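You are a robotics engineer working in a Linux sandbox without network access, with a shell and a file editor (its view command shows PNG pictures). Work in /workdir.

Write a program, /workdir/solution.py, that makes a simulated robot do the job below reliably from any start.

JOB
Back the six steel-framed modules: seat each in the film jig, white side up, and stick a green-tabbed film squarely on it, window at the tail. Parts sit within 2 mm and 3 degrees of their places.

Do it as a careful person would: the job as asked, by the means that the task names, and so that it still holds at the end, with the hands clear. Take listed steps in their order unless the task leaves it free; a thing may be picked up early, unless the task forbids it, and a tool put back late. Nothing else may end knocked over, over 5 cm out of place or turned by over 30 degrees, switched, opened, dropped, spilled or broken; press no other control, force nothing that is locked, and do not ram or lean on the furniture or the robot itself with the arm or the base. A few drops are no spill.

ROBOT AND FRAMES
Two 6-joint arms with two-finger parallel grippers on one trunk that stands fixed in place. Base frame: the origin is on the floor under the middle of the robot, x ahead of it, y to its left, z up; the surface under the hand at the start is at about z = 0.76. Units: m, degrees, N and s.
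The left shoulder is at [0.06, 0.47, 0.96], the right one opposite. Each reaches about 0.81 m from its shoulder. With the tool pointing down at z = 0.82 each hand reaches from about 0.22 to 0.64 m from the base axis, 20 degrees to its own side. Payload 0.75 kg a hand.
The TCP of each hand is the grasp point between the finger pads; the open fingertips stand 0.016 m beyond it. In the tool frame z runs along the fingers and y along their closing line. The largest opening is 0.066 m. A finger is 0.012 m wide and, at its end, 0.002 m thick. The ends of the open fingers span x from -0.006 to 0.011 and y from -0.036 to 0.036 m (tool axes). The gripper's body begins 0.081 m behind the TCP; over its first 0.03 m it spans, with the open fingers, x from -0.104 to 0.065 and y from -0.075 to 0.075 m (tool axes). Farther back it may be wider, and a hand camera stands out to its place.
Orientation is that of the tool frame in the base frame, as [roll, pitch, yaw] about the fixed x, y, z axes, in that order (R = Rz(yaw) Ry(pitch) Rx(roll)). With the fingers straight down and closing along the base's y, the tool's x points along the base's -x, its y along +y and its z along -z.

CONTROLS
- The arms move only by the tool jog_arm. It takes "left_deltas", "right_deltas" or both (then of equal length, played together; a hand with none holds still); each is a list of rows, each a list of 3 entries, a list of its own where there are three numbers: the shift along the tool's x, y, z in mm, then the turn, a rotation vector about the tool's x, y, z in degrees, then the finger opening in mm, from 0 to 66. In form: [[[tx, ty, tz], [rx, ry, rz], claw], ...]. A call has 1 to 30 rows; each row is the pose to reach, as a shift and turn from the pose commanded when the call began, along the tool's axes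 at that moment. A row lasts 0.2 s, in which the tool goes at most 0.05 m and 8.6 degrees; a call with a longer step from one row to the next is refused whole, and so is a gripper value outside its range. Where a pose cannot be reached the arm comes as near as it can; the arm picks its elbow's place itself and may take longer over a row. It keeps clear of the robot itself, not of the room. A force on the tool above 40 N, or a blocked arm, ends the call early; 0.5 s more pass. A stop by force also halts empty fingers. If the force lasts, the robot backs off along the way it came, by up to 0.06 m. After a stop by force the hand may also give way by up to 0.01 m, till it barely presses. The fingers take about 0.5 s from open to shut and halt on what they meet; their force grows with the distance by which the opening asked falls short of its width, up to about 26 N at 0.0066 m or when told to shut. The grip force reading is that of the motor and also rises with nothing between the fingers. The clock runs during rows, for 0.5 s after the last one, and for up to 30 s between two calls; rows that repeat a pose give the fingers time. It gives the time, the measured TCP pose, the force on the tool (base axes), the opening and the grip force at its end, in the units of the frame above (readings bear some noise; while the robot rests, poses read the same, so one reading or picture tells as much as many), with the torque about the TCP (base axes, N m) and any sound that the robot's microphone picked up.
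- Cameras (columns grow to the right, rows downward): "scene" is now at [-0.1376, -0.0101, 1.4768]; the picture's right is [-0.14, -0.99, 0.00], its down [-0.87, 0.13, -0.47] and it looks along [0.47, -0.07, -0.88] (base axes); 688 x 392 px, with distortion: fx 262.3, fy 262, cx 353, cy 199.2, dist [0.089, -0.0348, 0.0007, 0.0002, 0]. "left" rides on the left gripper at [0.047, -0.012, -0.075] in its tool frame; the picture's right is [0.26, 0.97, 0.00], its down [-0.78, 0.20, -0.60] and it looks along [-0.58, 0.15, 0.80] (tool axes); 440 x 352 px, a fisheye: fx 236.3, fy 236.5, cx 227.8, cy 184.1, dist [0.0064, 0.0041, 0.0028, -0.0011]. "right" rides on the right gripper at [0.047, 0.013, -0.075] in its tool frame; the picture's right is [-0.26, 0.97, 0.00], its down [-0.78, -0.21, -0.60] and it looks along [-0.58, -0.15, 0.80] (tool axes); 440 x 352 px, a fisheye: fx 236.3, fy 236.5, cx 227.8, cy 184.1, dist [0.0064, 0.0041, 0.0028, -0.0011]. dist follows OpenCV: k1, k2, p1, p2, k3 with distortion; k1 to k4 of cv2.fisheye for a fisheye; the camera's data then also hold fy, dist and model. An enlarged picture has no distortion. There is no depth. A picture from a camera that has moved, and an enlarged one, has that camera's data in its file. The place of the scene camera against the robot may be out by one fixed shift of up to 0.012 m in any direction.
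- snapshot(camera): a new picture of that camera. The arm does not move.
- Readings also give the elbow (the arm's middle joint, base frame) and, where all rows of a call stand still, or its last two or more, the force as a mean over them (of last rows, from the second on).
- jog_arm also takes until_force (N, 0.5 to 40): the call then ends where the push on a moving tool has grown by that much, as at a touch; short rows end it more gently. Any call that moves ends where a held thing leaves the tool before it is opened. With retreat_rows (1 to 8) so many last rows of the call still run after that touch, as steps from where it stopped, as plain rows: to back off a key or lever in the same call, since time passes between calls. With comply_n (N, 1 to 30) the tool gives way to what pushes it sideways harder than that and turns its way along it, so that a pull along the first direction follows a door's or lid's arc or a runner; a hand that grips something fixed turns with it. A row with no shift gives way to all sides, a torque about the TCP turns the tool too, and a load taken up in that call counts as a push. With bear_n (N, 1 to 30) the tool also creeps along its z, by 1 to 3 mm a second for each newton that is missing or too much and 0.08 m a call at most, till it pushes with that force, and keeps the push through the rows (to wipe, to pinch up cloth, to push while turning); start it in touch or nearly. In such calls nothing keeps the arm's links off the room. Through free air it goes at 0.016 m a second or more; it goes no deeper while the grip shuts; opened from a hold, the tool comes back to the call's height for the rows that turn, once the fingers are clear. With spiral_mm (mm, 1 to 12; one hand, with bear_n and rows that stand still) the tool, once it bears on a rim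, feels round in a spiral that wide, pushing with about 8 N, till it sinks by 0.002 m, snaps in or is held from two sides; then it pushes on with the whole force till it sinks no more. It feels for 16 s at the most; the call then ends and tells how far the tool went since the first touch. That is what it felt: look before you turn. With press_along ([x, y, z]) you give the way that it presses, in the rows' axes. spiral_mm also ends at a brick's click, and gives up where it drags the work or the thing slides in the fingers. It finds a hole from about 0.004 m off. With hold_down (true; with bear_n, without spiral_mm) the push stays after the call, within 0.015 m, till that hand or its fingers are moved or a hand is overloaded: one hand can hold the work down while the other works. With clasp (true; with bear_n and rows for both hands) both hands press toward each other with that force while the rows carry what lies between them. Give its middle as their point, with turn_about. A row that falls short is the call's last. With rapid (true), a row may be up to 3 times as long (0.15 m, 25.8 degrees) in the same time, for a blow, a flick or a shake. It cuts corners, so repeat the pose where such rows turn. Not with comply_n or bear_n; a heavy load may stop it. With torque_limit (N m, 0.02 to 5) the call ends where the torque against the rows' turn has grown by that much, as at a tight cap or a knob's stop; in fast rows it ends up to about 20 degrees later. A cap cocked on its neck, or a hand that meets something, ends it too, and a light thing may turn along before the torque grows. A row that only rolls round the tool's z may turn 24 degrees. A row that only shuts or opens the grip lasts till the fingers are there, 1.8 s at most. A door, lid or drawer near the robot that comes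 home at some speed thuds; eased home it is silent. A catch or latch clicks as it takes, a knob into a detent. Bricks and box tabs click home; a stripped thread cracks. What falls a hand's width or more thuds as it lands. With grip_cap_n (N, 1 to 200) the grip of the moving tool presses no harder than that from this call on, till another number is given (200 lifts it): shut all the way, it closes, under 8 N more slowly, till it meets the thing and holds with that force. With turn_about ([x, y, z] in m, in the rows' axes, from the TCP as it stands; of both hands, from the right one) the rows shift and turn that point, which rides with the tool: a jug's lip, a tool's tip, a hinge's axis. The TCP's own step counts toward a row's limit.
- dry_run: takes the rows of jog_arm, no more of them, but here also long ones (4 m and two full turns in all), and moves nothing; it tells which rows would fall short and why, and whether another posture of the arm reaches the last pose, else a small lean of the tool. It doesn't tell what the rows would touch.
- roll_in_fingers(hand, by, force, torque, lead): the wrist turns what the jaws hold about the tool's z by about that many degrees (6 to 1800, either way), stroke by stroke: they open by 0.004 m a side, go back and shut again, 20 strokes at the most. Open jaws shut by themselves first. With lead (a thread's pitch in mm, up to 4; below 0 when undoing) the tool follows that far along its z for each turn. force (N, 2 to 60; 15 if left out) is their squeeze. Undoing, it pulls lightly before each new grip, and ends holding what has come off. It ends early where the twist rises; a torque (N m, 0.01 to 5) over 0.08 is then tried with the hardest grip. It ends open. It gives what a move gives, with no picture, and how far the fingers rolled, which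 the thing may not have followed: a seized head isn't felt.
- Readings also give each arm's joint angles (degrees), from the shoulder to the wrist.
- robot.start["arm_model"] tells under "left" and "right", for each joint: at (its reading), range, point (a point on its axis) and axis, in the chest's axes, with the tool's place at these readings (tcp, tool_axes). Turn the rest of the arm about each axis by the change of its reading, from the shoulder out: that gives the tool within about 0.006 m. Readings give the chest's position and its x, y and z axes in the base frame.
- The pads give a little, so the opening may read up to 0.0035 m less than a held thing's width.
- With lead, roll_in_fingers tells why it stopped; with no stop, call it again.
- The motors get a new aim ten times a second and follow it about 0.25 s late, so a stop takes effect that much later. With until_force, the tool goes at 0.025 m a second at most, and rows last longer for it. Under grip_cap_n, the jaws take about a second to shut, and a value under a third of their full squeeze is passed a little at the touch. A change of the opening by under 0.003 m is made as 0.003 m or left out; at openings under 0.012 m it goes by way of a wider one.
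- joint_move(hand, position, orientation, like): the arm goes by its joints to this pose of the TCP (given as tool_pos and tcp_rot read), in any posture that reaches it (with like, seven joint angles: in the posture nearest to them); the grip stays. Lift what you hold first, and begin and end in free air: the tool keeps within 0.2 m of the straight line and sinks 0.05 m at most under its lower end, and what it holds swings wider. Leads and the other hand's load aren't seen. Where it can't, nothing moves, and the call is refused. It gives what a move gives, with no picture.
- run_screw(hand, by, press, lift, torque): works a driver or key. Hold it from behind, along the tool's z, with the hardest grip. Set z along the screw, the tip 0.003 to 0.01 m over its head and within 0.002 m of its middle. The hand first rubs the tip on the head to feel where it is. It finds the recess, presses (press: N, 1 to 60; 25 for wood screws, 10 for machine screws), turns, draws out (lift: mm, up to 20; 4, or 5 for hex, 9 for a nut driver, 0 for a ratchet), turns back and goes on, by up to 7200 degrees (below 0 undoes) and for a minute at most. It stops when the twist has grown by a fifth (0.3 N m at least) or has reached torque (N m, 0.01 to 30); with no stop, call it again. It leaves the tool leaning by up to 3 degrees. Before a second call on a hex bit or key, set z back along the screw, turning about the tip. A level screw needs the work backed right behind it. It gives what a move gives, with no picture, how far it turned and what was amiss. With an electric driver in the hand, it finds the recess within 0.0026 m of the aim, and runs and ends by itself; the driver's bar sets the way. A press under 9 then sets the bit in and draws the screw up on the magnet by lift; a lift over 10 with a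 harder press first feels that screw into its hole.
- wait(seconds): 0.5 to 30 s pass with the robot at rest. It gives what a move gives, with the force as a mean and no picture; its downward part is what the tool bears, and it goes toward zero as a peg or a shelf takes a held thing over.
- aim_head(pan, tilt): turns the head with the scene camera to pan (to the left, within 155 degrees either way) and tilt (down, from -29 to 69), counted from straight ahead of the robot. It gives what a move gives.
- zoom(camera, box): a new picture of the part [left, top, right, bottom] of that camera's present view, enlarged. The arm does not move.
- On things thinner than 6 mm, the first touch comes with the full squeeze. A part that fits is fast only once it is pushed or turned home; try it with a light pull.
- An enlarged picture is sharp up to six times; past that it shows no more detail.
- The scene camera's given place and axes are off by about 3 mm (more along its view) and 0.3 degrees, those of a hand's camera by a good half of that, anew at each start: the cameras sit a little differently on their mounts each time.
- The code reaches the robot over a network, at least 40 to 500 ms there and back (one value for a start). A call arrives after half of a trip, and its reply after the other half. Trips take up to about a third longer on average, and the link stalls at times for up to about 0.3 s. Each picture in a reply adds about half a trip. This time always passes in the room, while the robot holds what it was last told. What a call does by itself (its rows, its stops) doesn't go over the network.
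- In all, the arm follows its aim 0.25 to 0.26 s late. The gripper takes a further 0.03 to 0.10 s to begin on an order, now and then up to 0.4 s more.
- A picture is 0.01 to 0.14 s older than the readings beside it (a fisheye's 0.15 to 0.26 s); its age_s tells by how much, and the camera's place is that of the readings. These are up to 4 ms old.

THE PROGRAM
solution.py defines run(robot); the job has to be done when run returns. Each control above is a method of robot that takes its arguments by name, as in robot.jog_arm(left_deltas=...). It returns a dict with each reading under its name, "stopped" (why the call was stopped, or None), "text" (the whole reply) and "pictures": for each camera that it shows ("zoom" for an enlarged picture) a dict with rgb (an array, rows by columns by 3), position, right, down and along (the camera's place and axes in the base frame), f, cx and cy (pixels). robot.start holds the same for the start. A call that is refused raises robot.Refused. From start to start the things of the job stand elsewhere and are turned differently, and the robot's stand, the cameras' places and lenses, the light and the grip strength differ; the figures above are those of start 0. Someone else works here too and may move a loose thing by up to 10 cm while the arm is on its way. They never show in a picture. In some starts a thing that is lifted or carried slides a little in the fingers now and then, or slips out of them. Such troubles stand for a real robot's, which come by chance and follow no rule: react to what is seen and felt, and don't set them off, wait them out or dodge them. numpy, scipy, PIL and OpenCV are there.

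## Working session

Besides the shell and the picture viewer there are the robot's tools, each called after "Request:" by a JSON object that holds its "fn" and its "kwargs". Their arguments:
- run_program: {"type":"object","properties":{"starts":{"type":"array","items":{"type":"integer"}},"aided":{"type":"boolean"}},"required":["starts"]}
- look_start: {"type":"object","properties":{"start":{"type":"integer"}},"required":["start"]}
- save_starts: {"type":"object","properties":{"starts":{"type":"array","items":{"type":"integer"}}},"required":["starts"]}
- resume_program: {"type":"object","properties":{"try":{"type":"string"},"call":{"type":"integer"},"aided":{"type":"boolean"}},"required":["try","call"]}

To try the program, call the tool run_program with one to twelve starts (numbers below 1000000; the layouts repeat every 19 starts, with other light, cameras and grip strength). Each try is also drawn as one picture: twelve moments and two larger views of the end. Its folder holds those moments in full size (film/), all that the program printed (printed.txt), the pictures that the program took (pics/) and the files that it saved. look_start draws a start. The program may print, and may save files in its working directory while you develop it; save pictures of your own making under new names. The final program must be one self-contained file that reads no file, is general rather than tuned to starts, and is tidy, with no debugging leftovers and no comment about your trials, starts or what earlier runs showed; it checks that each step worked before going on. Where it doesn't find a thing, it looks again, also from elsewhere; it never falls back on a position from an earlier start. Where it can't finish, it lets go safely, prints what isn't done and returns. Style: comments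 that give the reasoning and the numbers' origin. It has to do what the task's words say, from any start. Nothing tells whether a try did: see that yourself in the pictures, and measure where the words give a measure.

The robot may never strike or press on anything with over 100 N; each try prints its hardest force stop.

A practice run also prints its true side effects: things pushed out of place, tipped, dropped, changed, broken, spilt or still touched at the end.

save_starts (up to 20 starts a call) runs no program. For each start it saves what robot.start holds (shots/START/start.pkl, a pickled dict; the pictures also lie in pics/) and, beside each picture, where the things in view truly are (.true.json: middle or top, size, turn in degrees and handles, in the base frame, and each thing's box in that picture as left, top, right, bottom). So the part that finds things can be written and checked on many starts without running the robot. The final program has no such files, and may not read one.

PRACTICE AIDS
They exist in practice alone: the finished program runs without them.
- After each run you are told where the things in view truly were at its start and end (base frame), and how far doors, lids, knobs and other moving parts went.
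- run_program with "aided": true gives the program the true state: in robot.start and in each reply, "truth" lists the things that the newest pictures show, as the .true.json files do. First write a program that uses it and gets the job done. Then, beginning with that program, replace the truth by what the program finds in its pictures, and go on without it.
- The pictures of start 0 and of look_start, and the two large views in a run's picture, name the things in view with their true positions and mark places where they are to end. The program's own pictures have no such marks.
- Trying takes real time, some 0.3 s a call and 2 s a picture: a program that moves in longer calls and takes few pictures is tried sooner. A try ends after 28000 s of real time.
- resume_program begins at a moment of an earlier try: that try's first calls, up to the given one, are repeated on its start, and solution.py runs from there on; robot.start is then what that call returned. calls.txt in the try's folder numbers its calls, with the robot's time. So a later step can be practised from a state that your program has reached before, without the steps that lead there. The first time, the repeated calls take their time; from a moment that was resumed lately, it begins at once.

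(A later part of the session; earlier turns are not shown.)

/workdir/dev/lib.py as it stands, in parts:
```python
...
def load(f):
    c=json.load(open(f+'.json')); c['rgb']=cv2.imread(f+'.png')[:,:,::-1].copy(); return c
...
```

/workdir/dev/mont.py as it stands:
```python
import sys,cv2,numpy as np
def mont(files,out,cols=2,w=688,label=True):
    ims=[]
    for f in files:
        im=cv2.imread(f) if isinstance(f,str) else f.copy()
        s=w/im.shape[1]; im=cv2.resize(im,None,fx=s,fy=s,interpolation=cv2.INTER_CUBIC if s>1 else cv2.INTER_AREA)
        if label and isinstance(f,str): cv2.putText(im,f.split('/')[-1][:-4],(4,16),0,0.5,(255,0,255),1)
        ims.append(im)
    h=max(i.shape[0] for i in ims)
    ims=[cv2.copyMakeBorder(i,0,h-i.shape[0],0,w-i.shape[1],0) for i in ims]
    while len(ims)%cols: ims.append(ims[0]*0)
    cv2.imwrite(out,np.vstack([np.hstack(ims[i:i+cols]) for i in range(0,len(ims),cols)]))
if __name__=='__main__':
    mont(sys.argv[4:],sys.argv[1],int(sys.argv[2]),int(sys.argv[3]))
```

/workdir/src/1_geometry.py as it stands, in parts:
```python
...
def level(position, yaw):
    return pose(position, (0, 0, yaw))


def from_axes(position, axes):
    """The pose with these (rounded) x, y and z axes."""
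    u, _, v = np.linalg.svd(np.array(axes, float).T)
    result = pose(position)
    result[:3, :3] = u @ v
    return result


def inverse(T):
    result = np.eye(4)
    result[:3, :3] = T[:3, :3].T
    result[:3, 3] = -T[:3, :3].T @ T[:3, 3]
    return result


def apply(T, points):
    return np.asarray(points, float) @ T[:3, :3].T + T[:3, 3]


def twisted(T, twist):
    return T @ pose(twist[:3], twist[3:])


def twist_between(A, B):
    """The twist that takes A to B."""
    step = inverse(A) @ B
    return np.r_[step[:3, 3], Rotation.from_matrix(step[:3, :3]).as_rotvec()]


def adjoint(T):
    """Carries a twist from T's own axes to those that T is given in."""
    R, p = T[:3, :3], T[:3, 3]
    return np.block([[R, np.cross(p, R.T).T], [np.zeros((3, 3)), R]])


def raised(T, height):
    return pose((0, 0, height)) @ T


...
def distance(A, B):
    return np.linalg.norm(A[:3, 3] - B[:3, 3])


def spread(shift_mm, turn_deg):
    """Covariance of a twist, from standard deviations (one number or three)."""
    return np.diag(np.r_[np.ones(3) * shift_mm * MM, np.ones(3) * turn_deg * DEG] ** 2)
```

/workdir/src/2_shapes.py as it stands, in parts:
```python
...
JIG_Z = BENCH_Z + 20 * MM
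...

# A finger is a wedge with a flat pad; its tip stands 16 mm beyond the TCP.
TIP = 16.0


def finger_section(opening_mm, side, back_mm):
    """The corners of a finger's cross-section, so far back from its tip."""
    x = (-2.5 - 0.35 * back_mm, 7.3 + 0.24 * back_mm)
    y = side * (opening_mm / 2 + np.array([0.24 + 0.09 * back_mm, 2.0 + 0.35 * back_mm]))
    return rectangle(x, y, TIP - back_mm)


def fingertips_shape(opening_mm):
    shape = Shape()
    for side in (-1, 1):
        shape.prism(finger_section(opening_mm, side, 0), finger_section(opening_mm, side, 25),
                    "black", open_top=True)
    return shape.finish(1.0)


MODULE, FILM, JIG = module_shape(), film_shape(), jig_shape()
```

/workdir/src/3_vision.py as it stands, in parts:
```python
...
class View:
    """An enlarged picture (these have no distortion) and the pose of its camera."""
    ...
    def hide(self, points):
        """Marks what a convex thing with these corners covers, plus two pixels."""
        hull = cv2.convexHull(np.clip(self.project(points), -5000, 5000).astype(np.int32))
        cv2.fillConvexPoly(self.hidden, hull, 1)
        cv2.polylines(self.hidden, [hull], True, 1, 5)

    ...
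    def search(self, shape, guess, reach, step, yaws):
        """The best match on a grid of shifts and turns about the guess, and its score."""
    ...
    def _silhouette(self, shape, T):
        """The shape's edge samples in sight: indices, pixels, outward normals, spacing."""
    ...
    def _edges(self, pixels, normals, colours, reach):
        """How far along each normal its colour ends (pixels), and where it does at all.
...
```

View /workdir/v/a.png

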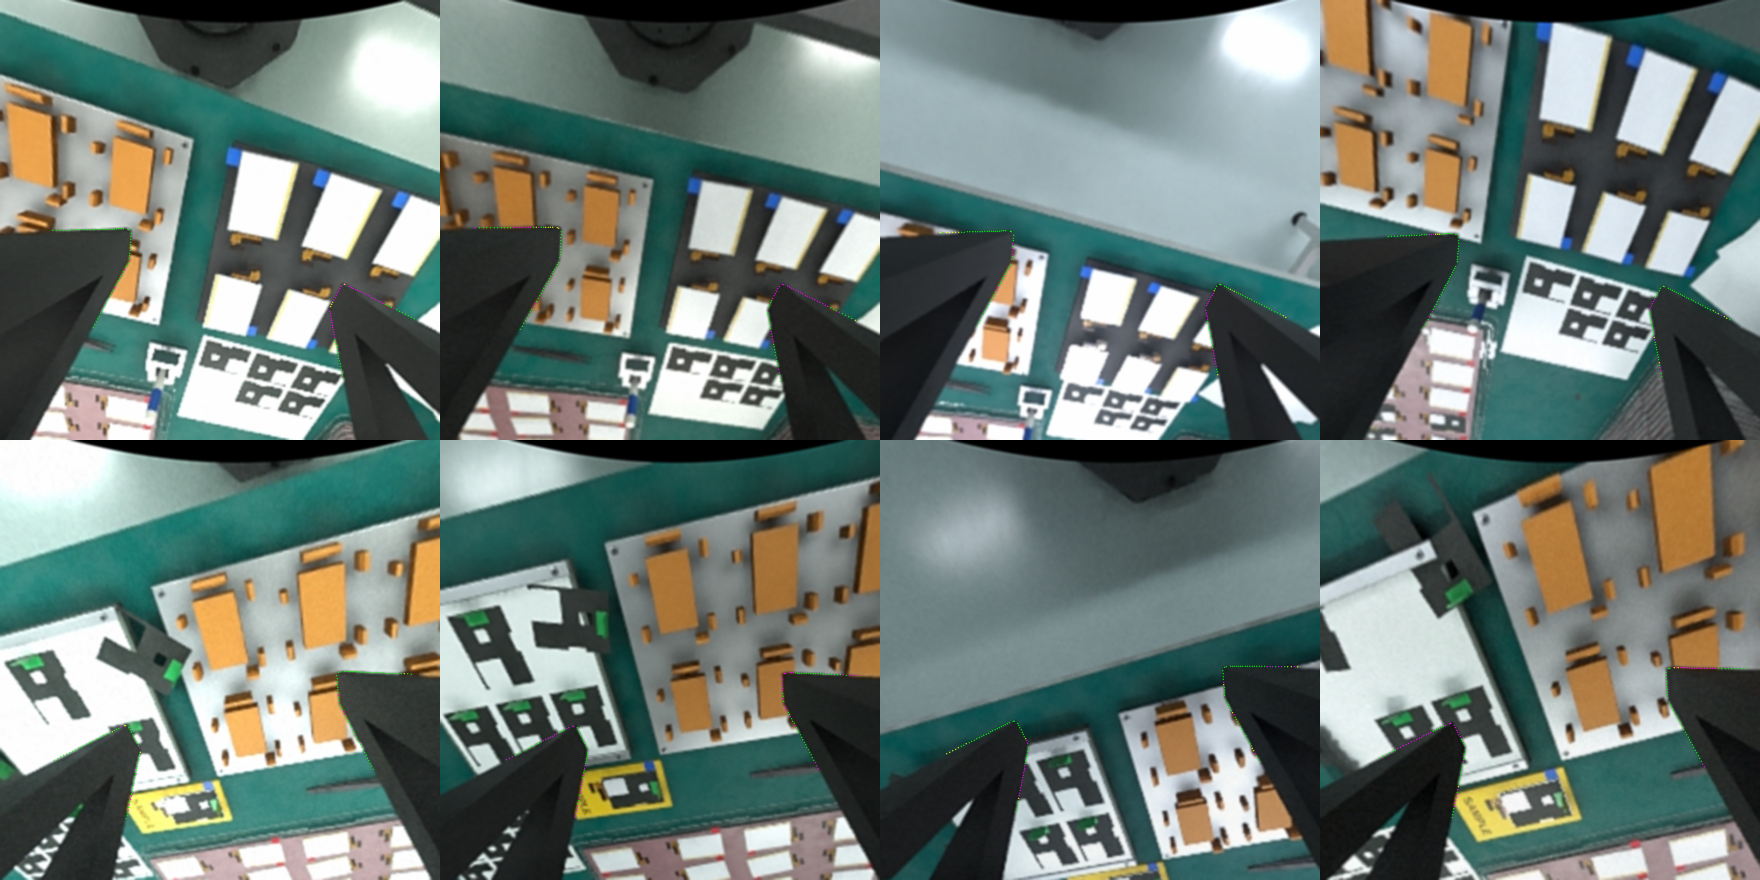

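```bash
cd /workdir; python3 - <<'E'
s=open('src/2_shapes.py').read()
s=s.replace('(-2.5 - 0.35 * back_mm, 7.3 + 0.24 * back_mm)','(-0.9 - 0.35 * back_mm, 8.9 + 0.24 * back_mm)')
s=s.replace('''# A finger is a wedge with a flat pad; its tip stands 16 mm beyond the TCP.
TIP = 16.0
''','''# A finger is a wedge with a slight toe-in. The middle of its 10 mm tip, in tool axes:
TIP = np.array([4.0, 0.0, 16.0]) * MM
''').replace('TIP - back_mm','16 - back_mm')
open('src/2_shapes.py','w').write(s)
E
cat > src/4_arm.py <<'E'
# ---------------------------------------------------------------- the arms

class Linkage:
    """An arm's geometry. Its six angles are the heading of the arm's plane, the upper arm's
    slope, the elbow's bend, and the wrist's roll, pitch and roll."""

    # The joints' ranges less a margin; the pitch keeps 20 degrees off the wrist's singularity.
    LOW = np.array([-120, 9.5, 10, -160, 20, -168]) * DEG
    HIGH = np.array([120, 150, 150, 160, 120, 168]) * DEG

    def __init__(self, start, side):
        model = start["arm_model"][side]
        chest = from_axes(start["chest position"], start["chest axes"])
        joints = apply(chest, [*model["point"], model["tcp"]])[[1, 3, 5, 7]]
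        self.shoulder = joints[0]
        self.upper, self.fore, self.hand = np.linalg.norm(np.diff(joints, axis=0), axis=1)

    def frames(self, angles):
        """The frame after each joint, and the tool's."""
        steps = [pose(self.shoulder, (0, 0, angles[0])), pose(turn=(0, -angles[1], 0)),
                 pose((self.upper, 0, 0), (0, angles[2], 0)),
                 pose((self.fore, 0, 0), (angles[3], 0, 0)), pose(turn=(0, angles[4], 0)),
                 pose(turn=(angles[5], 0, 0)), pose((self.hand, 0, 0), (0, np.pi / 2, 0))]
        return list(itertools.accumulate(steps, np.matmul))

    def tool(self, angles):
        return self.frames(angles)[-1]

    def jacobian(self, angles):
        """The tool's twist per turn of each joint."""
        *frames, tool = self.frames(angles)
        axes = [(0, 0, 1), (0, -1, 0), (0, 1, 0), (1, 0, 0), (0, 1, 0), (1, 0, 0)]
        return np.array([adjoint(inverse(tool) @ frame)[:, 3:] @ axis
                         for frame, axis in zip(frames, axes)]).T

    def angles(self, tool):
        """The angles for a pose of the tool; out of reach they leave the arm straight."""
        x, y, z = tool[:3, 3] - self.hand * tool[:3, 2] - self.shoulder
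        a, b, heading = self.upper, self.fore, np.arctan2(y, x)
        bend = np.arccos(np.clip((x * x + y * y + z * z - a * a - b * b) / (2 * a * b), -1, 1))
        slope = np.arctan2(z, np.hypot(x, y)) + np.arctan2(b * np.sin(bend), a + b * np.cos(bend))
        forearm = pose(turn=(0, 0, heading)) @ pose(turn=(0, bend - slope, 0))
        m = forearm.T @ tool @ pose(turn=(0, -np.pi / 2, 0))
        return np.array([heading, slope, bend, np.arctan2(m[1, 0], -m[2, 0]),
                         np.arccos(np.clip(m[0, 0], -1, 1)), np.arctan2(m[0, 1], m[0, 2])])

    def room(self, angles):
        """How far the joint nearest to its limit is from it."""
        return min((angles - self.LOW).min(), (self.HIGH - angles).min())


class Deviation:
    """A Kalman filter for how far the true hand lies from its reading: an offset in each joint,
    sag of shoulder and elbow, a shift of the base, and a rest that holds only nearby."""

    NEARBY = spread(2.0, 0.6)

    def __init__(self, linkage):
        self.linkage, self.last = linkage, None
        self.state = np.zeros(17)
        self.covariance = np.zeros((17, 17))
        self.covariance[:11, :11] = np.diag(np.r_[[1.0 * DEG] * 3, [2.5 * DEG] * 3,
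                                                  [1.0 * DEG] * 2, [6 * MM] * 3] ** 2)
        self.covariance[11:, 11:] = self.NEARBY

    def _effect(self, reading):
        """The tool's twist per unit of each state."""
        angles = self.linkage.angles(reading)
        joints, frames = self.linkage.jacobian(angles), self.linkage.frames(angles)
        levers = [np.linalg.norm((reading - frames[i])[:2, 3]) / 0.5 for i in (1, 2)]
        shift = np.vstack([reading[:3, :3].T, np.zeros((3, 3))])
        return np.hstack([joints, joints[:, 1:3] * levers, shift, np.eye(6)])

    def true(self, reading):
        return twisted(reading, self._effect(reading) @ self.state)

    def reading(self, true):
        reading = true
        for _ in range(3):
            reading = reading @ inverse(self.true(reading)) @ true
        return reading

    def uncertainty(self, reading):
        """Lets the nearby part fade with the way gone, and gives the covariance of the twist."""
        if self.last is not None:
            step = twist_between(self.last, reading)
            kept = np.exp(-np.linalg.norm(step[:3]) / 0.3 - np.linalg.norm(step[3:]) / 1.0 - 0.003)
            fade = np.r_[np.ones(11), np.full(6, kept)]
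            self.state *= fade
            self.covariance *= np.outer(fade, fade)
            self.covariance[11:, 11:] += (1 - kept ** 2) * self.NEARBY
        self.last = reading
        effect = self._effect(reading)
        return effect @ self.covariance @ effect.T

    def learn(self, reading, seen, covariance):
        effect = self._effect(reading)
        gain = self.covariance @ effect.T @ np.linalg.inv(
            effect @ self.covariance @ effect.T + covariance)
        self.state = self.state + gain @ (twist_between(reading, seen) - effect @ self.state)
        self.covariance = self.covariance - gain @ effect @ self.covariance


class Arm:
    """Moves one arm to true poses. Friction makes each joint trail its command by a lag that
    depends on the way it turns, so commands lead by that lag, which is learnt as the arm goes."""

    # Lags as measured in free air at half a metre's reach: the middle and half the width.
    LAG = np.array([0, 1.1, -0.5, 0, 0, 0]) * DEG
    PLAY = np.array([0.22, 0.8, 0.6, 0.25, 0.25, 0.25]) * DEG
    # Errors under these are left alone; they move the fingertips by 0.3 mm or so.
    CLOSE = np.array([0.04, 0.04, 0.06, 0.1, 0.1, 0.2]) * DEG

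    def __init__(self, robot, side):
        self.robot, self.side = robot, side
        self.linkage = Linkage(robot.start, side)
        self.deviation = Deviation(self.linkage)
        self.lags = {way: self.LAG + way * self.PLAY for way in (-1, 1)}
        self.claw, self.command = 66.0, None
        self._read(robot.start)
        camera = robot.start["pictures"][side]
        self.given_mount = inverse(self.reading) @ from_axes(
            camera["position"], [camera[axis] for axis in ("right", "down", "along")])
        self.mount = self.given_mount

    def _read(self, reply):
        turn = Rotation.from_euler("xyz", reply[self.side + "_tcp_rot"], degrees=True)
        self.reading = pose(reply[self.side + "_tool_pos"], turn.as_rotvec())
        self.opening = reply[self.side + "_gripper_width"] / MM
        self.reply = reply

    @property
    def pose(self):
        return self.deviation.true(self.reading)

    def angles_for(self, true):
        return self.linkage.angles(self.deviation.reading(true))

    def set_command(self, angles):
        """An absolute move. Jogs are relative to the command, which this makes known."""
        self.command = self.linkage.tool(angles)
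        turn = Rotation.from_matrix(self.command[:3, :3]).as_euler("xyz", degrees=True)
        self._read(self.robot.joint_move(
            hand=self.side, position=self.command[:3, 3].tolist(), orientation=turn.tolist(),
            like=self.reply[self.side + "_joint angles"]))

    def _jog(self, commands, **options):
        """Sends joint commands as rows, 30 to a call; False if the robot stopped them."""
        for first in range(0, len(commands), 30):
            poses = [self.linkage.tool(angles) for angles in commands[first:first + 30]]
            steps = [twist_between(self.command, T) for T in poses]
            rows = [[(step[:3] / MM).tolist(), (step[3:] / DEG).tolist(), float(self.claw)]
                    for step in steps]
            self._read(self.robot.jog_arm(**{self.side + "_deltas": rows}, **options))
            self.command = poses[-1]
            if self.reply["stopped"]:
                return False
        return True

    def follow(self, path, learn=True):
        """Goes through these joint angles, a row each, and rests for two rows."""
        before = at = self.linkage.angles(self.reading)
        lead = np.clip(self.linkage.angles(self.command) - at, self.lags[-1], self.lags[1])
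        ways, commands, at = np.zeros(6), [], at.copy()
        for angles in path:
            moves = np.abs(angles - at) > self.CLOSE
            ways[moves] = np.sign(angles - at)[moves]
            at[moves] = angles[moves]
            lead = np.select([ways < 0, ways > 0], [self.lags[-1], self.lags[1]], lead)
            commands.append(at + lead)
        if not self._jog(commands + commands[-1:] * 2):
            return False
        if learn:
            lag = commands[-1] - self.linkage.angles(self.reading)
            for way in (-1, 1):
                self.lags[way] = np.where(ways == way, lag, self.lags[way])
        return True

    def line(self, goal, pace_mm=8, learn=True):
        """Moves straight to the true pose."""
        start = self.reading
        twist = twist_between(start, self.deviation.reading(goal))
        count = int(max(np.linalg.norm(twist[:3]) / (pace_mm * MM),
                        np.linalg.norm(twist[3:]) / (4 * DEG))) + 1
        return self.follow([self.linkage.angles(twisted(start, twist * (i + 1) / count))
                            for i in range(count)], learn)

    def settle(self, goal, within_mm=0.6, tries=4):
        """Moves straight to the true pose and corrects what the friction left over."""
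        for _ in range(tries):
            if not self.line(goal):
                return False
            if distance(self.pose, goal) < within_mm * MM:
                break
        return True

    def travel(self, goal):
        start, end = self.linkage.angles(self.reading), self.angles_for(goal)
        poses = [self.linkage.tool(start + (end - start) * t) for t in np.linspace(0, 1, 11)]
        steps = np.array([twist_between(*pair) for pair in zip(poses, poses[1:])])
        count = int(16 * max(np.linalg.norm(steps[:, :3], axis=1).max() / (30 * MM),
                             np.linalg.norm(steps[:, 3:], axis=1).max() / (6.5 * DEG))) + 2
        shares = (1 - np.cos(np.linspace(0, np.pi, count + 1)[1:])) / 2
        return self.follow([start + (end - start) * t for t in shares])

    def grip(self, claw, rows=5, **options):
        self.claw = claw
        return self._jog([self.linkage.angles(self.command)] * rows, **options)

    def look(self, box=(100, 10, 340, 250)):
        """A picture from the hand, with its camera where it is believed to be."""
        view = View(self.robot.zoom(camera=self.side, box=list(box))["pictures"]["zoom"])
        self.reading = view.camera @ inverse(self.given_mount)
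        self.doubt = self.deviation.uncertainty(self.reading)
        view.camera = self.pose @ self.mount
        return view

    def hide_fingers(self, view):
        for side in (-1, 1):
            corners = [finger_section(self.opening, side, back) for back in (0, 70)]
            view.hide(apply(self.pose, np.vstack(corners) * MM))

    def calibrate(self):
        """The camera sits some 2 mm off its given place; the fingertips show by how much."""
        view = self.look()
        fit = view.fit(fingertips_shape(self.opening), self.pose, self.pose, spread(3, 0.1), 16)
        if fit.share > 0.5:
            self.mount = inverse(fit.pose) @ view.camera
        return fit.share > 0.5

    def expect(self, T, covariance):
        """The covariance of where a thing will seem to be, given the doubt about the hand."""
        carry = adjoint(inverse(T) @ self.pose)
        return covariance + carry @ self.doubt @ carry.T

    def orient(self, view, fit, T, covariance):
        """Learns from a thing that is known to be at T, and gives its pose as seen after that."""
        seen = inverse(view.camera) @ fit.pose
        carry = adjoint(inverse(self.pose) @ fit.pose)
        blur = np.linalg.inv(fit.information + np.linalg.inv(spread(100, 30)))
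        self.deviation.learn(self.reading, T @ inverse(fit.pose) @ self.pose,
                             carry @ (covariance + blur) @ carry.T)
        view.camera = self.pose @ self.mount
        return view.camera @ seen


E
cat > dev/devhead.py <<'E'

# ---- DEV ONLY
import pickle, time
np.set_printoptions(linewidth=220,precision=2,suppress=True)
def tw(t): return np.r_[t[:3]*1000,t[3:]/DEG]
def pp(T): return np.r_[T[:3,3]*1000,Rotation.from_matrix(T[:3,:3]).as_euler('xyz',degrees=True)]
DEVLOG=[]
def devlog(*a):
    DEVLOG.append(a)
    with open('dev.pkl','ab') as f: pickle.dump(a,f)
def draw(view,items,scale=2):
    im=cv2.resize(np.clip(view.rgb,0,255).astype(np.uint8)[:,:,::-1],None,fx=scale,fy=scale,interpolation=cv2.INTER_CUBIC)
    h=cv2.resize(view.hidden,None,fx=scale,fy=scale,interpolation=cv2.INTER_NEAREST)>0; im[h,0]=np.minimum(im[h,0].astype(int)+40,255)
    for shape,T in items:
        i,px,n,sp=view._silhouette(shape,T)
        if len(i)==0: continue
        d,ok=view._edges(px,n,shape.colour[i],2.5)
        for u,o,dd in zip(px,ok,d): cv2.circle(im,tuple(np.round((u+.5)*scale-.5).astype(int)),1 if scale>1 else 0,((0,255,0) if abs(dd)<1 else (0,255,255)) if o else (255,0,255),-1)
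    return im
_jog0=Arm._jog
def _jog(self,commands,**o):
    q0=self.linkage.angles(self.reading); lags={k:v.copy() for k,v in self.lags.items()}
    ok=_jog0(self,commands,**o); r=self.reply
    devlog('jog',self.side,q0,np.array(commands),self.linkage.angles(self.reading),lags,r[self.side+'_force'],r['time_s'],r['stopped'])
    if not ok: print('   STOP',r['stopped'])
    return ok
Arm._jog=_jog
E
cat > dev/exp1.py <<'E'
N=[0]
def save(v,items,name):
    N[0]+=1; cv2.imwrite(f'o{N[0]:02d}_{name}.jpg',draw(v,items))
DOWN=pose(turn=(0,np.pi,0))
def hold(point,yaw,tilt):
    return pose(np.array(point)*MM,(0,0,yaw))@DOWN@pose(turn=(0,tilt,0))@pose(-TIP)
def run(robot):
    L,R=Arm(robot,'left'),Arm(robot,'right')
    J=level((0.41,-0.05,JIG_Z),0)
    for A,s in((L,1),(R,-1)):
        print(A.side,'calib',A.calibrate(),tw(twist_between(A.given_mount,A.mount)))
        A.set_command(A.linkage.angles(pose((0.3,0.45*s,1.03))@DOWN))
    plans={'left':[((0.357,0.038),0,0),((0.357,0.038),0,-30),((0.357,0.038),180,30),((0.463,0.038),0,-40),((0.463,0.038),180,40),((0.357,-0.05),0,-30),((0.33,0.038),90,30),((0.43,-0.05),90,45),((0.43,-0.05),-90,-45),((0.357,0.038),90,0),((0.357,0.038),-90,0),((0.357,0.038),0,0)],
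      'right':[((0.357,-0.138),0,0),((0.357,-0.138),0,-30),((0.357,-0.05),180,30),((0.463,-0.05),0,-40),((0.463,-0.138),180,40),((0.357,0.038),0,-30),((0.33,-0.05),-90,30),((0.43,0.038),-90,45),((0.43,0.038),90,-45),((0.33,-0.138),90,0),((0.33,-0.138),-90,0),((0.357,-0.138),0,0)]}
    for A,s in((L,1),(R,-1)):
        for (x,y),yaw,tilt in plans[A.side]:
            G=hold((x*1000,y*1000,835),yaw*DEG,tilt*DEG); q=A.angles_for(G)
            print(A.side,x,y,yaw,tilt,q/DEG,round(A.linkage.room(q)/DEG,1))
            if A.linkage.room(q)<0: continue
            A.travel(raised(G,0.03)); e=[tw(twist_between(raised(G,0.03),A.pose))[:3]]
            for k in range(3):
                A.line(G); e.append(tw(twist_between(G,A.pose))[:3])
                if np.linalg.norm(e[-1])<0.6: break
            v=A.look(); A.hide_fingers(v)
            g,sc=v.search(JIG,J,0.021,0.003,np.arange(-6,7,3)*DEG)
            F=v.fit(JIG,g,J,spread(30,5),16)
            print('    err',np.linalg.norm(e,axis=1),'score',round(sc,2),'share',round(F.share,2),round(F.length),'innov',tw(twist_between(A.pose,J@inverse(F.pose)@A.pose)),'sd',tw(np.sqrt(np.diag(A.doubt))))
            save(v,[(JIG,F.pose)],A.side)
            devlog('obs',A.side,A.reading,J@inverse(F.pose)@A.pose,F.share)
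            if F.share>0.45: A.orient(v,F,J,spread(0.1,0.05))
            A.line(raised(G,0.03))
        print(A.deviation.state[:8]/DEG,A.deviation.state[8:11]*1000)
        A.travel(pose((0.3,0.45*s,1.03))@DOWN)
E
cat src/[1-4]_*.py dev/devhead.py dev/exp1.py > solution.py
python3 - <<'E'
import sys; sys.path.insert(0,'/workdir/dev')
from lib import *
s=pickle.load(open('/workdir/shots/0/start.pkl','rb'))
for h in('left','right'):
    K=Linkage(s,h); T=pose(s[h+'_tool_pos'],Rotation.from_euler('xyz',s[h+'_tcp_rot'],degrees=True).as_rotvec()); q=K.angles(T); print(q/DEG,s[h+'_joint angles'],tw(twist_between(T,K.tool(q))),K.upper,K.fore,K.hand)
    d=np.random.randn(6)*1e-3; print(twist_between(T,K.tool(q+d))*1e3, K.jacobian(q)@d*1e3)
E
```

```text
[-51.74  63.47  63.33  -0.04  91.06 -51.64] [51.7, 15.3, 0.0, 74.4, 0.1, 91.2, 51.6] [-0.  0. -0. -0.  0. -0.] 0.3058852889564975 0.2999884331103451 0.19972668825172063
[-0.34  0.   -0.96  1.87 -2.83  1.36] [-0.34  0.   -0.96  1.88 -2.82  1.36]
[52.08 61.84 67.71  0.04 85.05 51.87] [52.1, 17.0, 0.0, 78.8, 0.1, 85.2, 51.9] [ 0. -0.  0. -0. -0. -0.] 0.3058631556758675 0.29994467823250337 0.1997290414536654
[ 0.46  0.39  0.03  0.7  -1.65 -4.23] [ 0.46  0.39  0.03  0.7  -1.65 -4.23]
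```

Request:
{"fn": "run_program", "kwargs": {"starts": [0], "aided": true}}

```text
start 0: the program ran to its end; ended at 397 s after 164 calls; force stops 0; side effects: none; picture: runs/007_start0/film.png
truly, at the start (base frame, m): steel-framed module middle [0.344, 0.325, 0.779], turned -1.0 degrees; green-tabbed film middle [0.361, -0.214, 0.783], turned -136.0 degrees; steel-framed module middle [0.347, 0.241, 0.779], turned 0.0 degrees; green-tabbed film middle [0.374, -0.322, 0.784], turned 0.0 degrees; steel-framed module middle [0.351, 0.158, 0.779], turned 5.0 degrees; green-tabbed film middle [0.318, -0.408, 0.784], turned -146.0 degrees; steel-framed module middle [0.45, 0.342, 0.779], turned -177.0 degrees; green-tabbed film middle [0.462, -0.259, 0.784], turned 0.0 degrees; steel-framed module middle [0.453, 0.258, 0.779], turned 179.0 degrees; green-tabbed film middle [0.519, -0.352, 0.784], turned 118.0 degrees; steel-framed module middle [0.457, 0.174, 0.779], turned -178.0 degrees; green-tabbed film middle [0.463, -0.463, 0.777], turned -65.0 degrees; module holder middle [0.4, 0.25, 0.768], turned -88.0 degrees; gel pick-up stick middle [0.582, 0.105, 0.822], turned 90.0 degrees; tweezer leaf middle [0.582, -0.028, 0.767], turned to 5.0 degrees (shut 5.0, open 0.0); plastic tweezers middle [0.582, -0.022, 0.762], turned 90.0 degrees
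truly, at the end (base frame, m): steel-framed module middle [0.344, 0.325, 0.779], turned -1.0 degrees; green-tabbed film middle [0.361, -0.214, 0.783], turned -136.0 degrees; steel-framed module middle [0.347, 0.241, 0.779], turned 0.0 degrees; green-tabbed film middle [0.374, -0.322, 0.784], turned 0.0 degrees; steel-framed module middle [0.351, 0.158, 0.779], turned 5.0 degrees; green-tabbed film middle [0.318, -0.408, 0.784], turned -146.0 degrees; steel-framed module middle [0.45, 0.342, 0.779], turned -177.0 degrees; green-tabbed film middle [0.462, -0.259, 0.784], turned 0.0 degrees; steel-framed module middle [0.453, 0.258, 0.779], turned 179.0 degrees; green-tabbed film middle [0.519, -0.352, 0.784], turned 118.0 degrees; steel-framed module middle [0.457, 0.174, 0.779], turned -178.0 degrees; green-tabbed film middle [0.463, -0.463, 0.777], turned -65.0 degrees; spent liner middle [0.45, 0.541, 0.761], its own corners [[0.526, 0.424, 0.762], [0.542, 0.645, 0.763], [0.374, 0.657, 0.76], [0.358, 0.436, 0.765]], 100% lying open; spent liner middle [0.459, 0.529, 0.761], its own corners [[0.458, 0.389, 0.763], [0.594, 0.565, 0.762], [0.461, 0.667, 0.77], [0.325, 0.492, 0.76]], 100% lying open; spent liner middle [0.475, 0.515, 0.76], its own corners [[0.514, 0.381, 0.76], [0.593, 0.588, 0.761], [0.436, 0.649, 0.761], [0.357, 0.441, 0.76]], 100% lying open; module holder middle [0.4, 0.25, 0.768], turned -88.0 degrees
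truly, parts that move: tweezer leaf turns from 5 (shut) to 0 (open) degrees: 5 at the start, 5 to 5 on the way, 5 at the end
.81] 39.9
    err [1.3  1.84 0.92 0.62] score 0.44 share 0.91 2426 innov [ 0.06  6.66  2.31  0.39 -2.86 -2.76] sd [12.77 12.82 13.27  2.75  2.67  3.03]
right 0.357 -0.138 0 -30 [ 58.2   59.21 100.07 -38.56  41.93  89.55] 21.9
    err [0.62 0.78 0.48] score 0.43 share 0.86 2641 innov [ 0.72  0.47 -0.82 -0.16 -0.03  0.02] sd [2.65 2.35 2.22 0.74 0.69 0.68]
right 0.357 -0.05 180 30 [ 64.73  47.3   80.32 -34.31  51.59 -91.32] 31.6
    err [1.41 2.08 1.25 1.95] score 0.59 share 0.86 3456 innov [-0.71 -0.87 -0.79  0.25  0.12  0.1 ] sd [2.91 2.72 2.76 0.76 0.74 0.8 ]
right 0.463 -0.05 0 -40 [ 56.01  39.04  68.67 -45.14  48.6   86.95] 28.6
    err [3.06 1.72 1.37 1.04] score 0.29 share 0.82 2032 innov [-0.64 -1.03 -0.11  0.25 -0.15 -0.02] sd [2.84 2.69 2.76 0.72 0.7  0.74]
right 0.463 -0.138 180 40 [ 50.22  50.17  90.81 -55.05  38.33 -84.23] 18.3
    err [2.91 2.83 1.52 1.64] score 0.26 share 0.91 1536 innov [-0.85 -0.2  -0.36  0.08 -0.02 -0.02] sd [2.43 2.39 2.31 0.68 0.69 0.69]
right 0.357 0.038 0 -30 [ 67.79  32.12  51.   -28.9   64.84  81.71] 22.6
    err [1.47 1.28 2.97 0.84] score 0.49 share 0.72 2600 innov [-1.11 -0.18 -0.32  0.13 -0.04  0.05] sd [2.66 2.28 2.47 0.67 0.67 0.67]
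right 0.33 -0.05 -90 30 [ 47.23  54.48  93.07  39.58  35.41 110.53] 15.4
    err [7.3  1.75 1.04 1.68] score 0.36 share 0.92 2277 innov [ 0.14 -0.57  0.44  0.19  0.3  -0.15] sd [2.43 2.47 2.27 0.71 0.69 0.71]
right 0.43 0.038 -90 45 [42.15 34.64 63.89 55.79 41.53 97.63] 21.5
    err [3.37 1.66 0.37] score 0.3 share 0.96 1424 innov [-0.25 -0.19  0.18  0.   -0.06 -0.08] sd [2.38 2.01 2.09 0.58 0.57 0.58]
right 0.43 0.038 90 -45 [ 42.52  34.51  62.58  55.15  42.13 -80.97] 22.1
    err [6.07 1.55 3.74 3.13] score 0.21 share 0.74 1501 innov [-0.5  -0.62 -0.02  0.26 -0.08 -0.05] sd [2.44 2.35 2.25 0.68 0.66 0.68]
right 0.33 -0.138 90 0 [ 49.53  54.71  86.17   2.73  60.45 -39.1 ] 40.5
    err [7.82 0.86 3.5  0.85] score 0.46 share 0.79 2139 innov [-0.57 -0.29 -0.23  0.03 -0.06 -0.02] sd [2.16 2.11 2.22 0.61 0.63 0.61]
right 0.33 -0.138 -90 0 [ 48.93  55.62  87.77   2.55  59.54 140.39] 27.6
    err [1.43 2.04 0.92 3.16] score 0.19 share 0.93 1222 innov [-0.58 -0.49 -0.12  0.29  0.23 -0.02] sd [2.19 2.18 2.2  0.63 0.65 0.64]
right 0.357 -0.138 0 0 [46.29 52.03 81.67  2.59 61.83 47.73] 41.8
    err [0.27 1.94 0.74 0.61] score 0.45 share 0.92 2387 innov [-0.1  -0.17 -0.03  0.14 -0.07 -0.01] sd [2.11 2.1  2.07 0.63 0.62 0.62]
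[ 0.91  0.   -0.01 -2.54 -1.72 -0.56  0.06  0.04] [-5.08  2.6  -2.54]
```

```bash
cd /workdir; head -32 runs/007_start0/printed.txt; cat > /tmp/h.py <<'E'
import sys; sys.path.insert(0,'dev')
from lib import *
def loadlog(f):
    out=[]
    with open(f,'rb') as h:
        while True:
            try: out.append(pickle.load(h))
            except EOFError: return out
for e in loadlog(sys.argv[1])[int(sys.argv[2]):int(sys.argv[3])]:
    if e[0]!='jog': print('--'); continue
    _,side,q0,C,q1,lags,F,t,st=e
    print(side[0],len(C),'moved',(q1-q0)/DEG,'lag',(C[-1]-q1)/DEG,'sl %.0f b %.0f'%(q1[1]/DEG,q1[2]/DEG))
E
python3 /tmp/h.py runs/007_start0/dev.pkl 0 70
```

```text
left calib True [ 0.25  0.37  0.59 -0.01  0.01 -0.08]
right calib True [ 1.48 -0.31  0.93 -0.03 -0.    0.01]
left 0.357 0.038 0 0 [-55.13  37.62  56.32   0.    71.3  -55.13] 28.1
    err [1.17 2.57 3.2  0.94] score 0.46 share 0.88 2442 innov [-0.31  2.82  2.46  0.57  2.07 -2.23] sd [13.48 13.03 15.81  2.95  2.7   2.87]
left 0.357 0.038 0 -30 [-66.98  45.39  75.88  37.7   51.67 -86.08] 31.7
    err [2.39 1.83 0.83 0.58] score 0.46 share 0.74 2486 innov [-1.    0.18  0.34 -0.04 -0.07 -0.2 ] sd [2.6  2.37 2.32 0.72 0.64 0.72]
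left 0.357 0.038 180 30 [-67.65  45.64  77.09  37.8   50.99  93.02] 31.0
    err [1.79 2.   0.7  3.21] score 0.44 share 0.86 2507 innov [-1.47  1.2   0.06 -0.04  0.04 -0.05] sd [2.65 2.74 2.53 0.76 0.73 0.79]
left 0.463 0.038 0 -40 [-59.23  37.39  65.49  48.74  48.3  -85.37] 27.9
    err [4.27 0.98 2.17 2.12] score 0.23 share 0.8 1711 innov [-1.31  0.78 -0.12  0.03  0.03 -0.04] sd [2.62 2.62 2.54 0.72 0.7  0.74]
left 0.463 0.038 180 40 [-59.64  37.57  66.77  49.32  47.79  93.34] 27.8
    err [1.   2.74 0.74 0.86] score 0.25 share 0.89 1436 innov [-0.71  0.85  0.19 -0.06 -0.11 -0.03] sd [2.36 2.38 2.31 0.68 0.67 0.69]
left 0.357 -0.05 0 -30 [-70.6   29.29  45.51  32.88  65.33 -79.85] 19.8
    err [2.68 0.8  1.63 1.59] score 0.61 share 0.75 3256 innov [-0.8   0.59  0.16  0.02  0.07 -0.01] sd [2.51 2.27 2.32 0.67 0.66 0.67]
left 0.33 0.038 90 30 [ -50.83   53.47   91.21  -33.44   32.92 -112.47] 12.9
    err [1.82 1.77 2.41 1.76] score 0.32 share 0.85 2078 innov [-0.    1.36  0.35 -0.07  0.19  0.  ] sd [2.47 2.5  2.38 0.74 0.68 0.71]
left 0.43 -0.05 90 45 [-45.38  33.5   61.68 -50.03  38.77 -98.71] 18.8
    err [2.09 1.2  0.81 1.09] score 0.62 share 0.85 3041 innov [-0.22  0.51  0.25 -0.04  0.08 -0.03] sd [2.29 1.99 2.07 0.59 0.57 0.57]
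left 0.43 -0.05 -90 -45 [-45.86  33.61  60.86 -49.62  38.89  80.19] 18.9
    err [3.67 0.7  2.9  3.06] score 0.43 share 0.54 2081 innov [-1.72  0.54  0.19 -0.02  0.05 -0.03] sd [2.39 2.34 2.22 0.7  0.66 0.68]
left 0.357 0.038 90 0 [ -56.17   38.78   57.97    2.13   70.16 -144.59] 23.4
    err [4.79 1.69 0.53] score 0.27 share 0.86 1902 innov [-0.46  0.01 -1.49  0.29  0.34 -0.1 ] sd [2.17 2.16 2.19 0.64 0.64 0.64]
left 0.357 0.038 -90 0 [-56.58  37.9   56.69   2.09  70.19  35.09] 28.4
    err [0.85 5.   1.41 1.38] score 0.53 share 0.79 2566 innov [-0.82  0.29  0.59  0.04 -0.03  0.02] sd [2.15 2.14 2.14 0.63 0.64 0.64]
left 0.357 0.038 0 0 [-56.08  37.93  56.4    2.07  70.92 -54.52] 28.4
    err [6.72 1.04 0.63 3.35] score 0.47 share 0.88 2450 innov [-0.23  0.73  0.39 -0.04  0.07 -0.01] sd [2.08 2.09 2.05 0.62 0.62 0.61]
[ 0.62  0.02  0.03 -2.05  0.69 -0.94  0.02 -0.01] [ 2.23  0.66 -2.23]
right 0.357 -0.138 0 0 [47.81 51.93 81.99 -0.   59.94 47.81] 39.9
    err [1.3  1.84 0.92 0.62] score 0.44 share 0.91 2426 innov [ 0.06  6.66  2.31  0.39 -2.86 -2.76] sd [12.77 12.82 13.27  2.75  2.67  3.03]
right 0.357 -0.138 0 -30 [ 58.2   59.21 100.07 -38.56  41.93  89.55] 21.9
    err [0.62 0.78 0.48] score 0.43 share 0.86 2641 innov [ 0.72  0.47 -0.82 -0.16 -0.03  0.02] sd [2.65 2.35 2.22 0.74 0.69 0.68]
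right 0.357 -0.05 180 30 [ 64.73  47.3   80.32 -34.31  51.59 -91.32] 31.6
l 34 moved [-50.07 -60.26 -52.66  -0.2   -8.91 -50.14] lag [-0.18  0.23 -1.15 -0.15  0.12 -0.01] sl 40 b 54
l 6 moved [ 0.23 -2.09  2.63 -0.19 -4.11  0.3 ] lag [ 0.04  0.3  -0.17  0.05  0.15 -0.31] sl 38 b 57
l 3 moved [-0.12 -0.   -0.87  0.34  0.28 -0.03] lag [-0.24  1.98 -0.54  0.2  -0.13  0.02] sl 38 b 56
l 3 moved [-0.2   0.1   0.79  0.39 -0.34 -0.13] lag [-0.1   1.95 -0.36 -0.19  0.24  0.15] sl 38 b 57
--
l 7 moved [-0.77  2.13 -2.39  1.73  4.29  0.66] lag [-0.17  2.   -0.81  0.15  0.02  0.05] sl 40 b 54
l 12 moved [-11.02   8.44  19.87  33.67 -19.92 -28.54] lag [-0.11  1.97  0.02  0.21 -0.12 -0.01] sl 48 b 74
l 7 moved [ 0.01 -2.92  1.91  1.65 -3.65 -3.12] lag [ 0.08  0.41  0.01  0.41 -0.37  0.05] sl 45 b 76
l 3 moved [ 0.02  0.17  0.18  0.21 -0.58  0.14] lag [ 0.11  1.9  -0.16  0.41 -0.03 -0.09] sl 45 b 76
l 3 moved [-0.02  0.   -0.11  0.22  0.33 -0.02] lag [ 0.13  0.33 -0.88  0.18  0.02  0.07] sl 45 b 76
--
l 6 moved [ 0.05  2.81 -1.23 -1.98  3.21  2.83] lag [ 0.07  1.84 -1.24 -0.41  0.32  0.5 ] sl 48 b 75
l 48 moved [ -0.5    0.32   1.08  -0.52  -0.43 179.78] lag [-0.22  1.69 -0.31  0.12  0.08  0.09] sl 49 b 76
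l 6 moved [-0.15 -3.02  0.83  2.36 -3.21 -3.31] lag [-0.21  0.4   0.07  0.36 -0.14 -0.12] sl 46 b 77
l 3 moved [-0.08  0.04  0.44  0.19 -0.38 -0.04] lag [-0.12  1.71  0.01  0.17  0.01 -0.08] sl 46 b 77
l 3 moved [-0.05  0.08  0.23 -0.69  0.1  -0.27] lag [ 0.25  1.63 -0.22  0.04  0.38  0.19] sl 46 b 77
--
l 7 moved [ 0.34  2.77 -2.   -1.62  3.6   3.43] lag [ 0.2   1.65 -1.37 -0.    0.6   0.28] sl 49 b 76
l 48 moved [   8.18   -8.48  -12.08   10.38   -3.24 -177.49] lag [ 0.21  0.47 -0.72  0.29 -0.01 -0.34] sl 40 b 64
l 7 moved [ 0.11 -2.56  1.87  2.14 -2.82 -3.78] lag [ 0.14  0.31 -0.06  0.48 -0.02 -0.45] sl 38 b 66
l 3 moved [-0.09 -0.43 -0.11  0.36 -0.05 -0.48] lag [-0.18  0.58 -0.68  0.3   0.03  0.03] sl 37 b 65
l 3 moved [-0.03  0.01 -0.04 -0.15  0.07  0.56] lag [-0.15  1.91 -0.64 -0.03 -0.03  0.09] sl 37 b 65
--
l 7 moved [ 0.08  2.77 -0.94 -2.6   3.06  3.51] lag [ 0.11  2.15 -0.83  0.22  0.2   0.04] sl 40 b 64
l 48 moved [ -0.49   0.71   1.45   0.98  -0.99 178.28] lag [-0.06  1.99 -0.3   0.07  0.03  0.51] sl 41 b 66
l 6 moved [ 0.03 -2.78  0.82  2.14 -2.77 -3.77] lag [ 0.18  0.39 -0.21  0.1   0.07  0.08] sl 38 b 67
l 3 moved [ 0.19 -0.14  0.17 -0.28 -0.1   1.29] lag [ 0.07  0.35 -0.29  0.39  0.17 -0.25] sl 38 b 67
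l 3 moved [-0.02 -0.06 -0.04  0.14  0.06 -0.42] lag [-0.16  0.36 -0.87  0.28  0.28 -0.25] sl 38 b 67
--
l 6 moved [ 0.01  2.53 -1.68 -2.43  3.07  3.47] lag [-0.28  2.19 -0.6   0.38  0.13 -0.17] sl 40 b 66
l 49 moved [ -11.13   -8.89  -21.56  -14.7    18.03 -174.13] lag [-0.17  0.33 -1.16  0.11  0.2  -0.28] sl 31 b 44
l 6 moved [ 0.   -2.13  1.35  0.66 -2.93 -2.74] lag [ 0.17  0.43 -0.08  0.19 -0.39 -0.  ] sl 29 b 45
l 3 moved [ 0.02 -0.03  0.2   0.05 -0.81 -0.12] lag [ 0.25  2.32 -0.07  0.14 -0.05  0.22] sl 29 b 45
l 3 moved [ 0.2   0.26  0.17 -0.17  0.43  0.71] lag [ 0.14  2.18 -0.25  0.14  0.11 -0.09] sl 29 b 46
--
l 6 moved [-0.14  1.97 -2.16 -0.52  3.18  1.58] lag [-0.19  2.05 -1.22 -0.06  0.31  0.18] sl 31 b 43
l 32 moved [ 19.75  25.51  46.14 -61.73 -31.61 -38.75] lag [ 0.21  1.87  0.09 -0.52 -0.21 -0.05] sl 57 b 90
l 6 moved [ 0.17 -3.31  1.47 -4.25 -3.89  4.6 ] lag [ 0.09  0.3   0.2  -0.38 -0.48 -0.1 ] sl 54 b 91
l 3 moved [-0.04 -0.11  0.43  0.35 -0.44 -0.24] lag [-0.26  0.27 -0.1  -0.03 -0.3  -0.09] sl 53 b 92
l 3 moved [-0.03  0.01 -0.5  -0.61  0.5   0.14] lag [-0.3   0.27 -1.03  0.01 -0.01 -0.24] sl 54 b 91
--
l 6 moved [-0.15  3.33 -1.62  4.53  3.92 -5.41] lag [-0.2   1.72 -0.91 -0.07 -0.03  0.18] sl 57 b 90
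l 11 moved [  5.52 -20.65 -28.74 -17.17   4.17  14.43] lag [ 0.02  0.41 -0.97  0.02  0.05 -0.28] sl 36 b 61
l 6 moved [-0.02 -2.65  0.84 -2.92 -2.29  3.61] lag [-0.24  0.35 -0.11 -0.41 -0.32  0.36] sl 34 b 62
l 3 moved [-0.04 -0.07  0.32 -1.23 -0.37  1.81] lag [-0.26  0.36 -0.43  0.38  0.05 -0.8 ] sl 33 b 62
l 3 moved [-0.02 -0.03 -0.27  0.87  0.42 -1.29] lag [-0.24  0.39 -1.03 -0.14 -0.01  0.3 ] sl 33 b 62
--
l 6 moved [-0.12  2.27 -1.25  3.21  2.34 -4.05] lag [-0.24  2.34 -0.89  0.15  0.09 -0.36] sl 36 b 61
l 48 moved [ -0.54   0.86  -1.06   0.99   0.59 177.55] lag [-0.16  2.09 -0.59 -0.16 -0.2  -0.13] sl 37 b 60
l 7 moved [-0.05 -3.12  0.91 -2.63 -2.6   4.29] lag [ 0.11  0.47  0.23 -0.64 -0.44  0.69] sl 33 b 61
l 3 moved [ 0.07  0.01  0.78 -1.69 -0.53  1.63] lag [ 0.16  2.19 -0.21  0.03 -0.03 -0.12] sl 34 b 61
l 3 moved [ 0.13  0.09 -0.04  0.61  0.24 -0.93] lag [ 0.09  2.2  -0.99 -0.1  -0.03 -0.24] sl 34 b 61
--
l 6 moved [ 0.06  2.46 -2.01  3.62  3.08 -4.85] lag [ 0.03  2.27 -0.74 -0.08 -0.2   0.1 ] sl 36 b 60
l 53 moved [ -10.48    4.82   -4.36   48.2    32.87 -219.86] lag [-0.06  1.84 -0.6   0.08 -0.04 -0.16] sl 41 b 55
l 7 moved [ 0.01 -2.25  2.46  0.28 -4.23 -0.41] lag [ 0.11  0.36 -0.11 -0.08 -0.02  0.03] sl 39 b 58
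l 3 moved [ 0.02 -0.    0.4   0.01 -0.4  -0.09] lag [ 0.09  0.26 -0.4  -0.08  0.36 -0.03] sl 39 b 58
--
l 6 moved [-0.06  1.64 -2.45 -0.1   4.59 -0.22] lag [ 0.09  1.98 -1.08  0.03  0.41  0.1 ] sl 40 b 56
l 48 moved [ -0.34  -0.83  -2.22   0.     0.55 179.39] lag [-0.11  0.53 -0.6   0.02  0.16  0.39] sl 40 b 54
l 6 moved [-0.02 -1.56  2.24  0.03 -4.33  0.93] lag [-0.13  0.38  0.21  0.09 -0.31 -0.03] sl 38 b 56
l 3 moved [-0.02 -0.24  0.72 -0.   -0.46 -0.04] lag [-0.11  0.47  0.1   0.19 -0.14 -0.35] sl 38 b 57
l 3 moved [ 0.02  0.06 -0.25  0.25  0.65 -0.53] lag [-0.13  2.02 -0.46  0.04 -0.33 -0.2 ] sl 38 b 57
--
l 6 moved [ 0.1   1.82 -2.44 -0.18  4.    0.2 ] lag [-0.15  1.95 -1.07 -0.03  0.41 -0.29] sl 40 b 54
l 26 moved [  0.46   0.17  -1.42   0.     1.43 -89.51] lag [ 0.1   1.78 -0.13 -0.03 -0.3  -0.24] sl 40 b 53
l 7 moved [ 0.02 -1.96  3.45 -0.07 -5.07 -0.15] lag [ 0.08  0.34  0.05  0.04 -0.16 -0.09] sl 38 b 56
l 3 moved [ 0.01 -0.02  0.07  0.   -0.09  0.  ] lag [ 0.08  0.22 -0.02  0.04 -0.21 -0.09] sl 38 b 57
l 3 moved [-0.01 -0.37  0.06  0.02 -0.07 -0.03] lag [ 0.09  0.48 -0.31  0.03 -0.23 -0.06] sl 38 b 57
--
```

```bash
cd /workdir; sed -i "s/r\[self.side+'_force'\],r\['time_s'\],r\['stopped'\])/{k:v for k,v in r.items() if k.startswith(self.side)},r['time_s'],r['stopped'])/" dev/devhead.py
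cat > dev/expc.py <<'E'
N=[0]
def save(v,items,name):
    N[0]+=1; cv2.imwrite(f'o{N[0]:02d}_{name}.jpg',draw(v,items))
DOWN=pose(turn=(0,np.pi,0))
def hold(point,yaw,tilt):
    return pose(np.array(point)*MM,(0,0,yaw))@DOWN@pose(turn=(0,tilt,0))@pose(-TIP)
E
cat > dev/exp2.py <<'E'
def run(robot):
    A=Arm(robot,'left'); G=hold((420,100,900),0,-30*DEG); q=A.linkage.angles(G)
    A.set_command(q+A.LAG); c=q+A.LAG
    # slow monotone steps in all joints, single row + 2 holds, then reversals with ramps
    d=np.array([0.15,-0.2,0.25,0.25,-0.3,0.3])*DEG
    for k in range(16): c=c+d; A._jog([c]*3)
    for k in range(16): c=c-d; A._jog([c]*3)
    devlog('mark')
    for rep in range(10):
        s=(-1)**rep; c1=c+s*(2*A.PLAY+2*d); A._jog([c1]*3); c=c1; A._jog([c]*3)
    devlog('mark')
    for rep in range(10):
        s=(-1)**rep; c1=c+s*(2*A.PLAY+2*d); A._jog([c+(c1-c)*t for t in(0.4,0.7,0.85,0.95,1,1,1)]); c=c1
E
cat src/[1-4]_*.py dev/devhead.py dev/expc.py dev/exp2.py > solution.py
cat >> dev/lib.py <<'E'
def loadlog(f):
    out=[]
    with open(f,'rb') as h:
        while True:
            try: out.append(pickle.load(h))
            except EOFError: return out
E
cat > /tmp/h.py <<'E'
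import sys; sys.path.insert(0,'dev')
from lib import *
s=pickle.load(open('/workdir/shots/0/start.pkl','rb'))
for e in loadlog(sys.argv[1])[int(sys.argv[2]):int(sys.argv[3])]:
    if e[0]!='jog': print('--'); continue
    _,side,q0,C,q1,lags,r,t,st=e; K=Linkage(s,side); T=K.tool(q1); J=K.jacobian(q1)
    tau=J.T@np.r_[T[:3,:3].T@r[side+'_force'],T[:3,:3].T@r[side+'_wrist_torque']]
    j=np.array(r[side+'_joint angles'])[[0,1,3,4,5,6]]; sg=-1 if side=='left' else 1
    qj=np.array([sg*j[0],78.8-j[1],j[2]-11.11,sg*j[3],j[4]-0.13,sg*j[5]])
    print(len(C),'mv',(q1-q0)/DEG,'lag',(C[-1]-q1)/DEG,'tau',tau,'dj',qj-q1/DEG)
E
```

```text
(no output)
```

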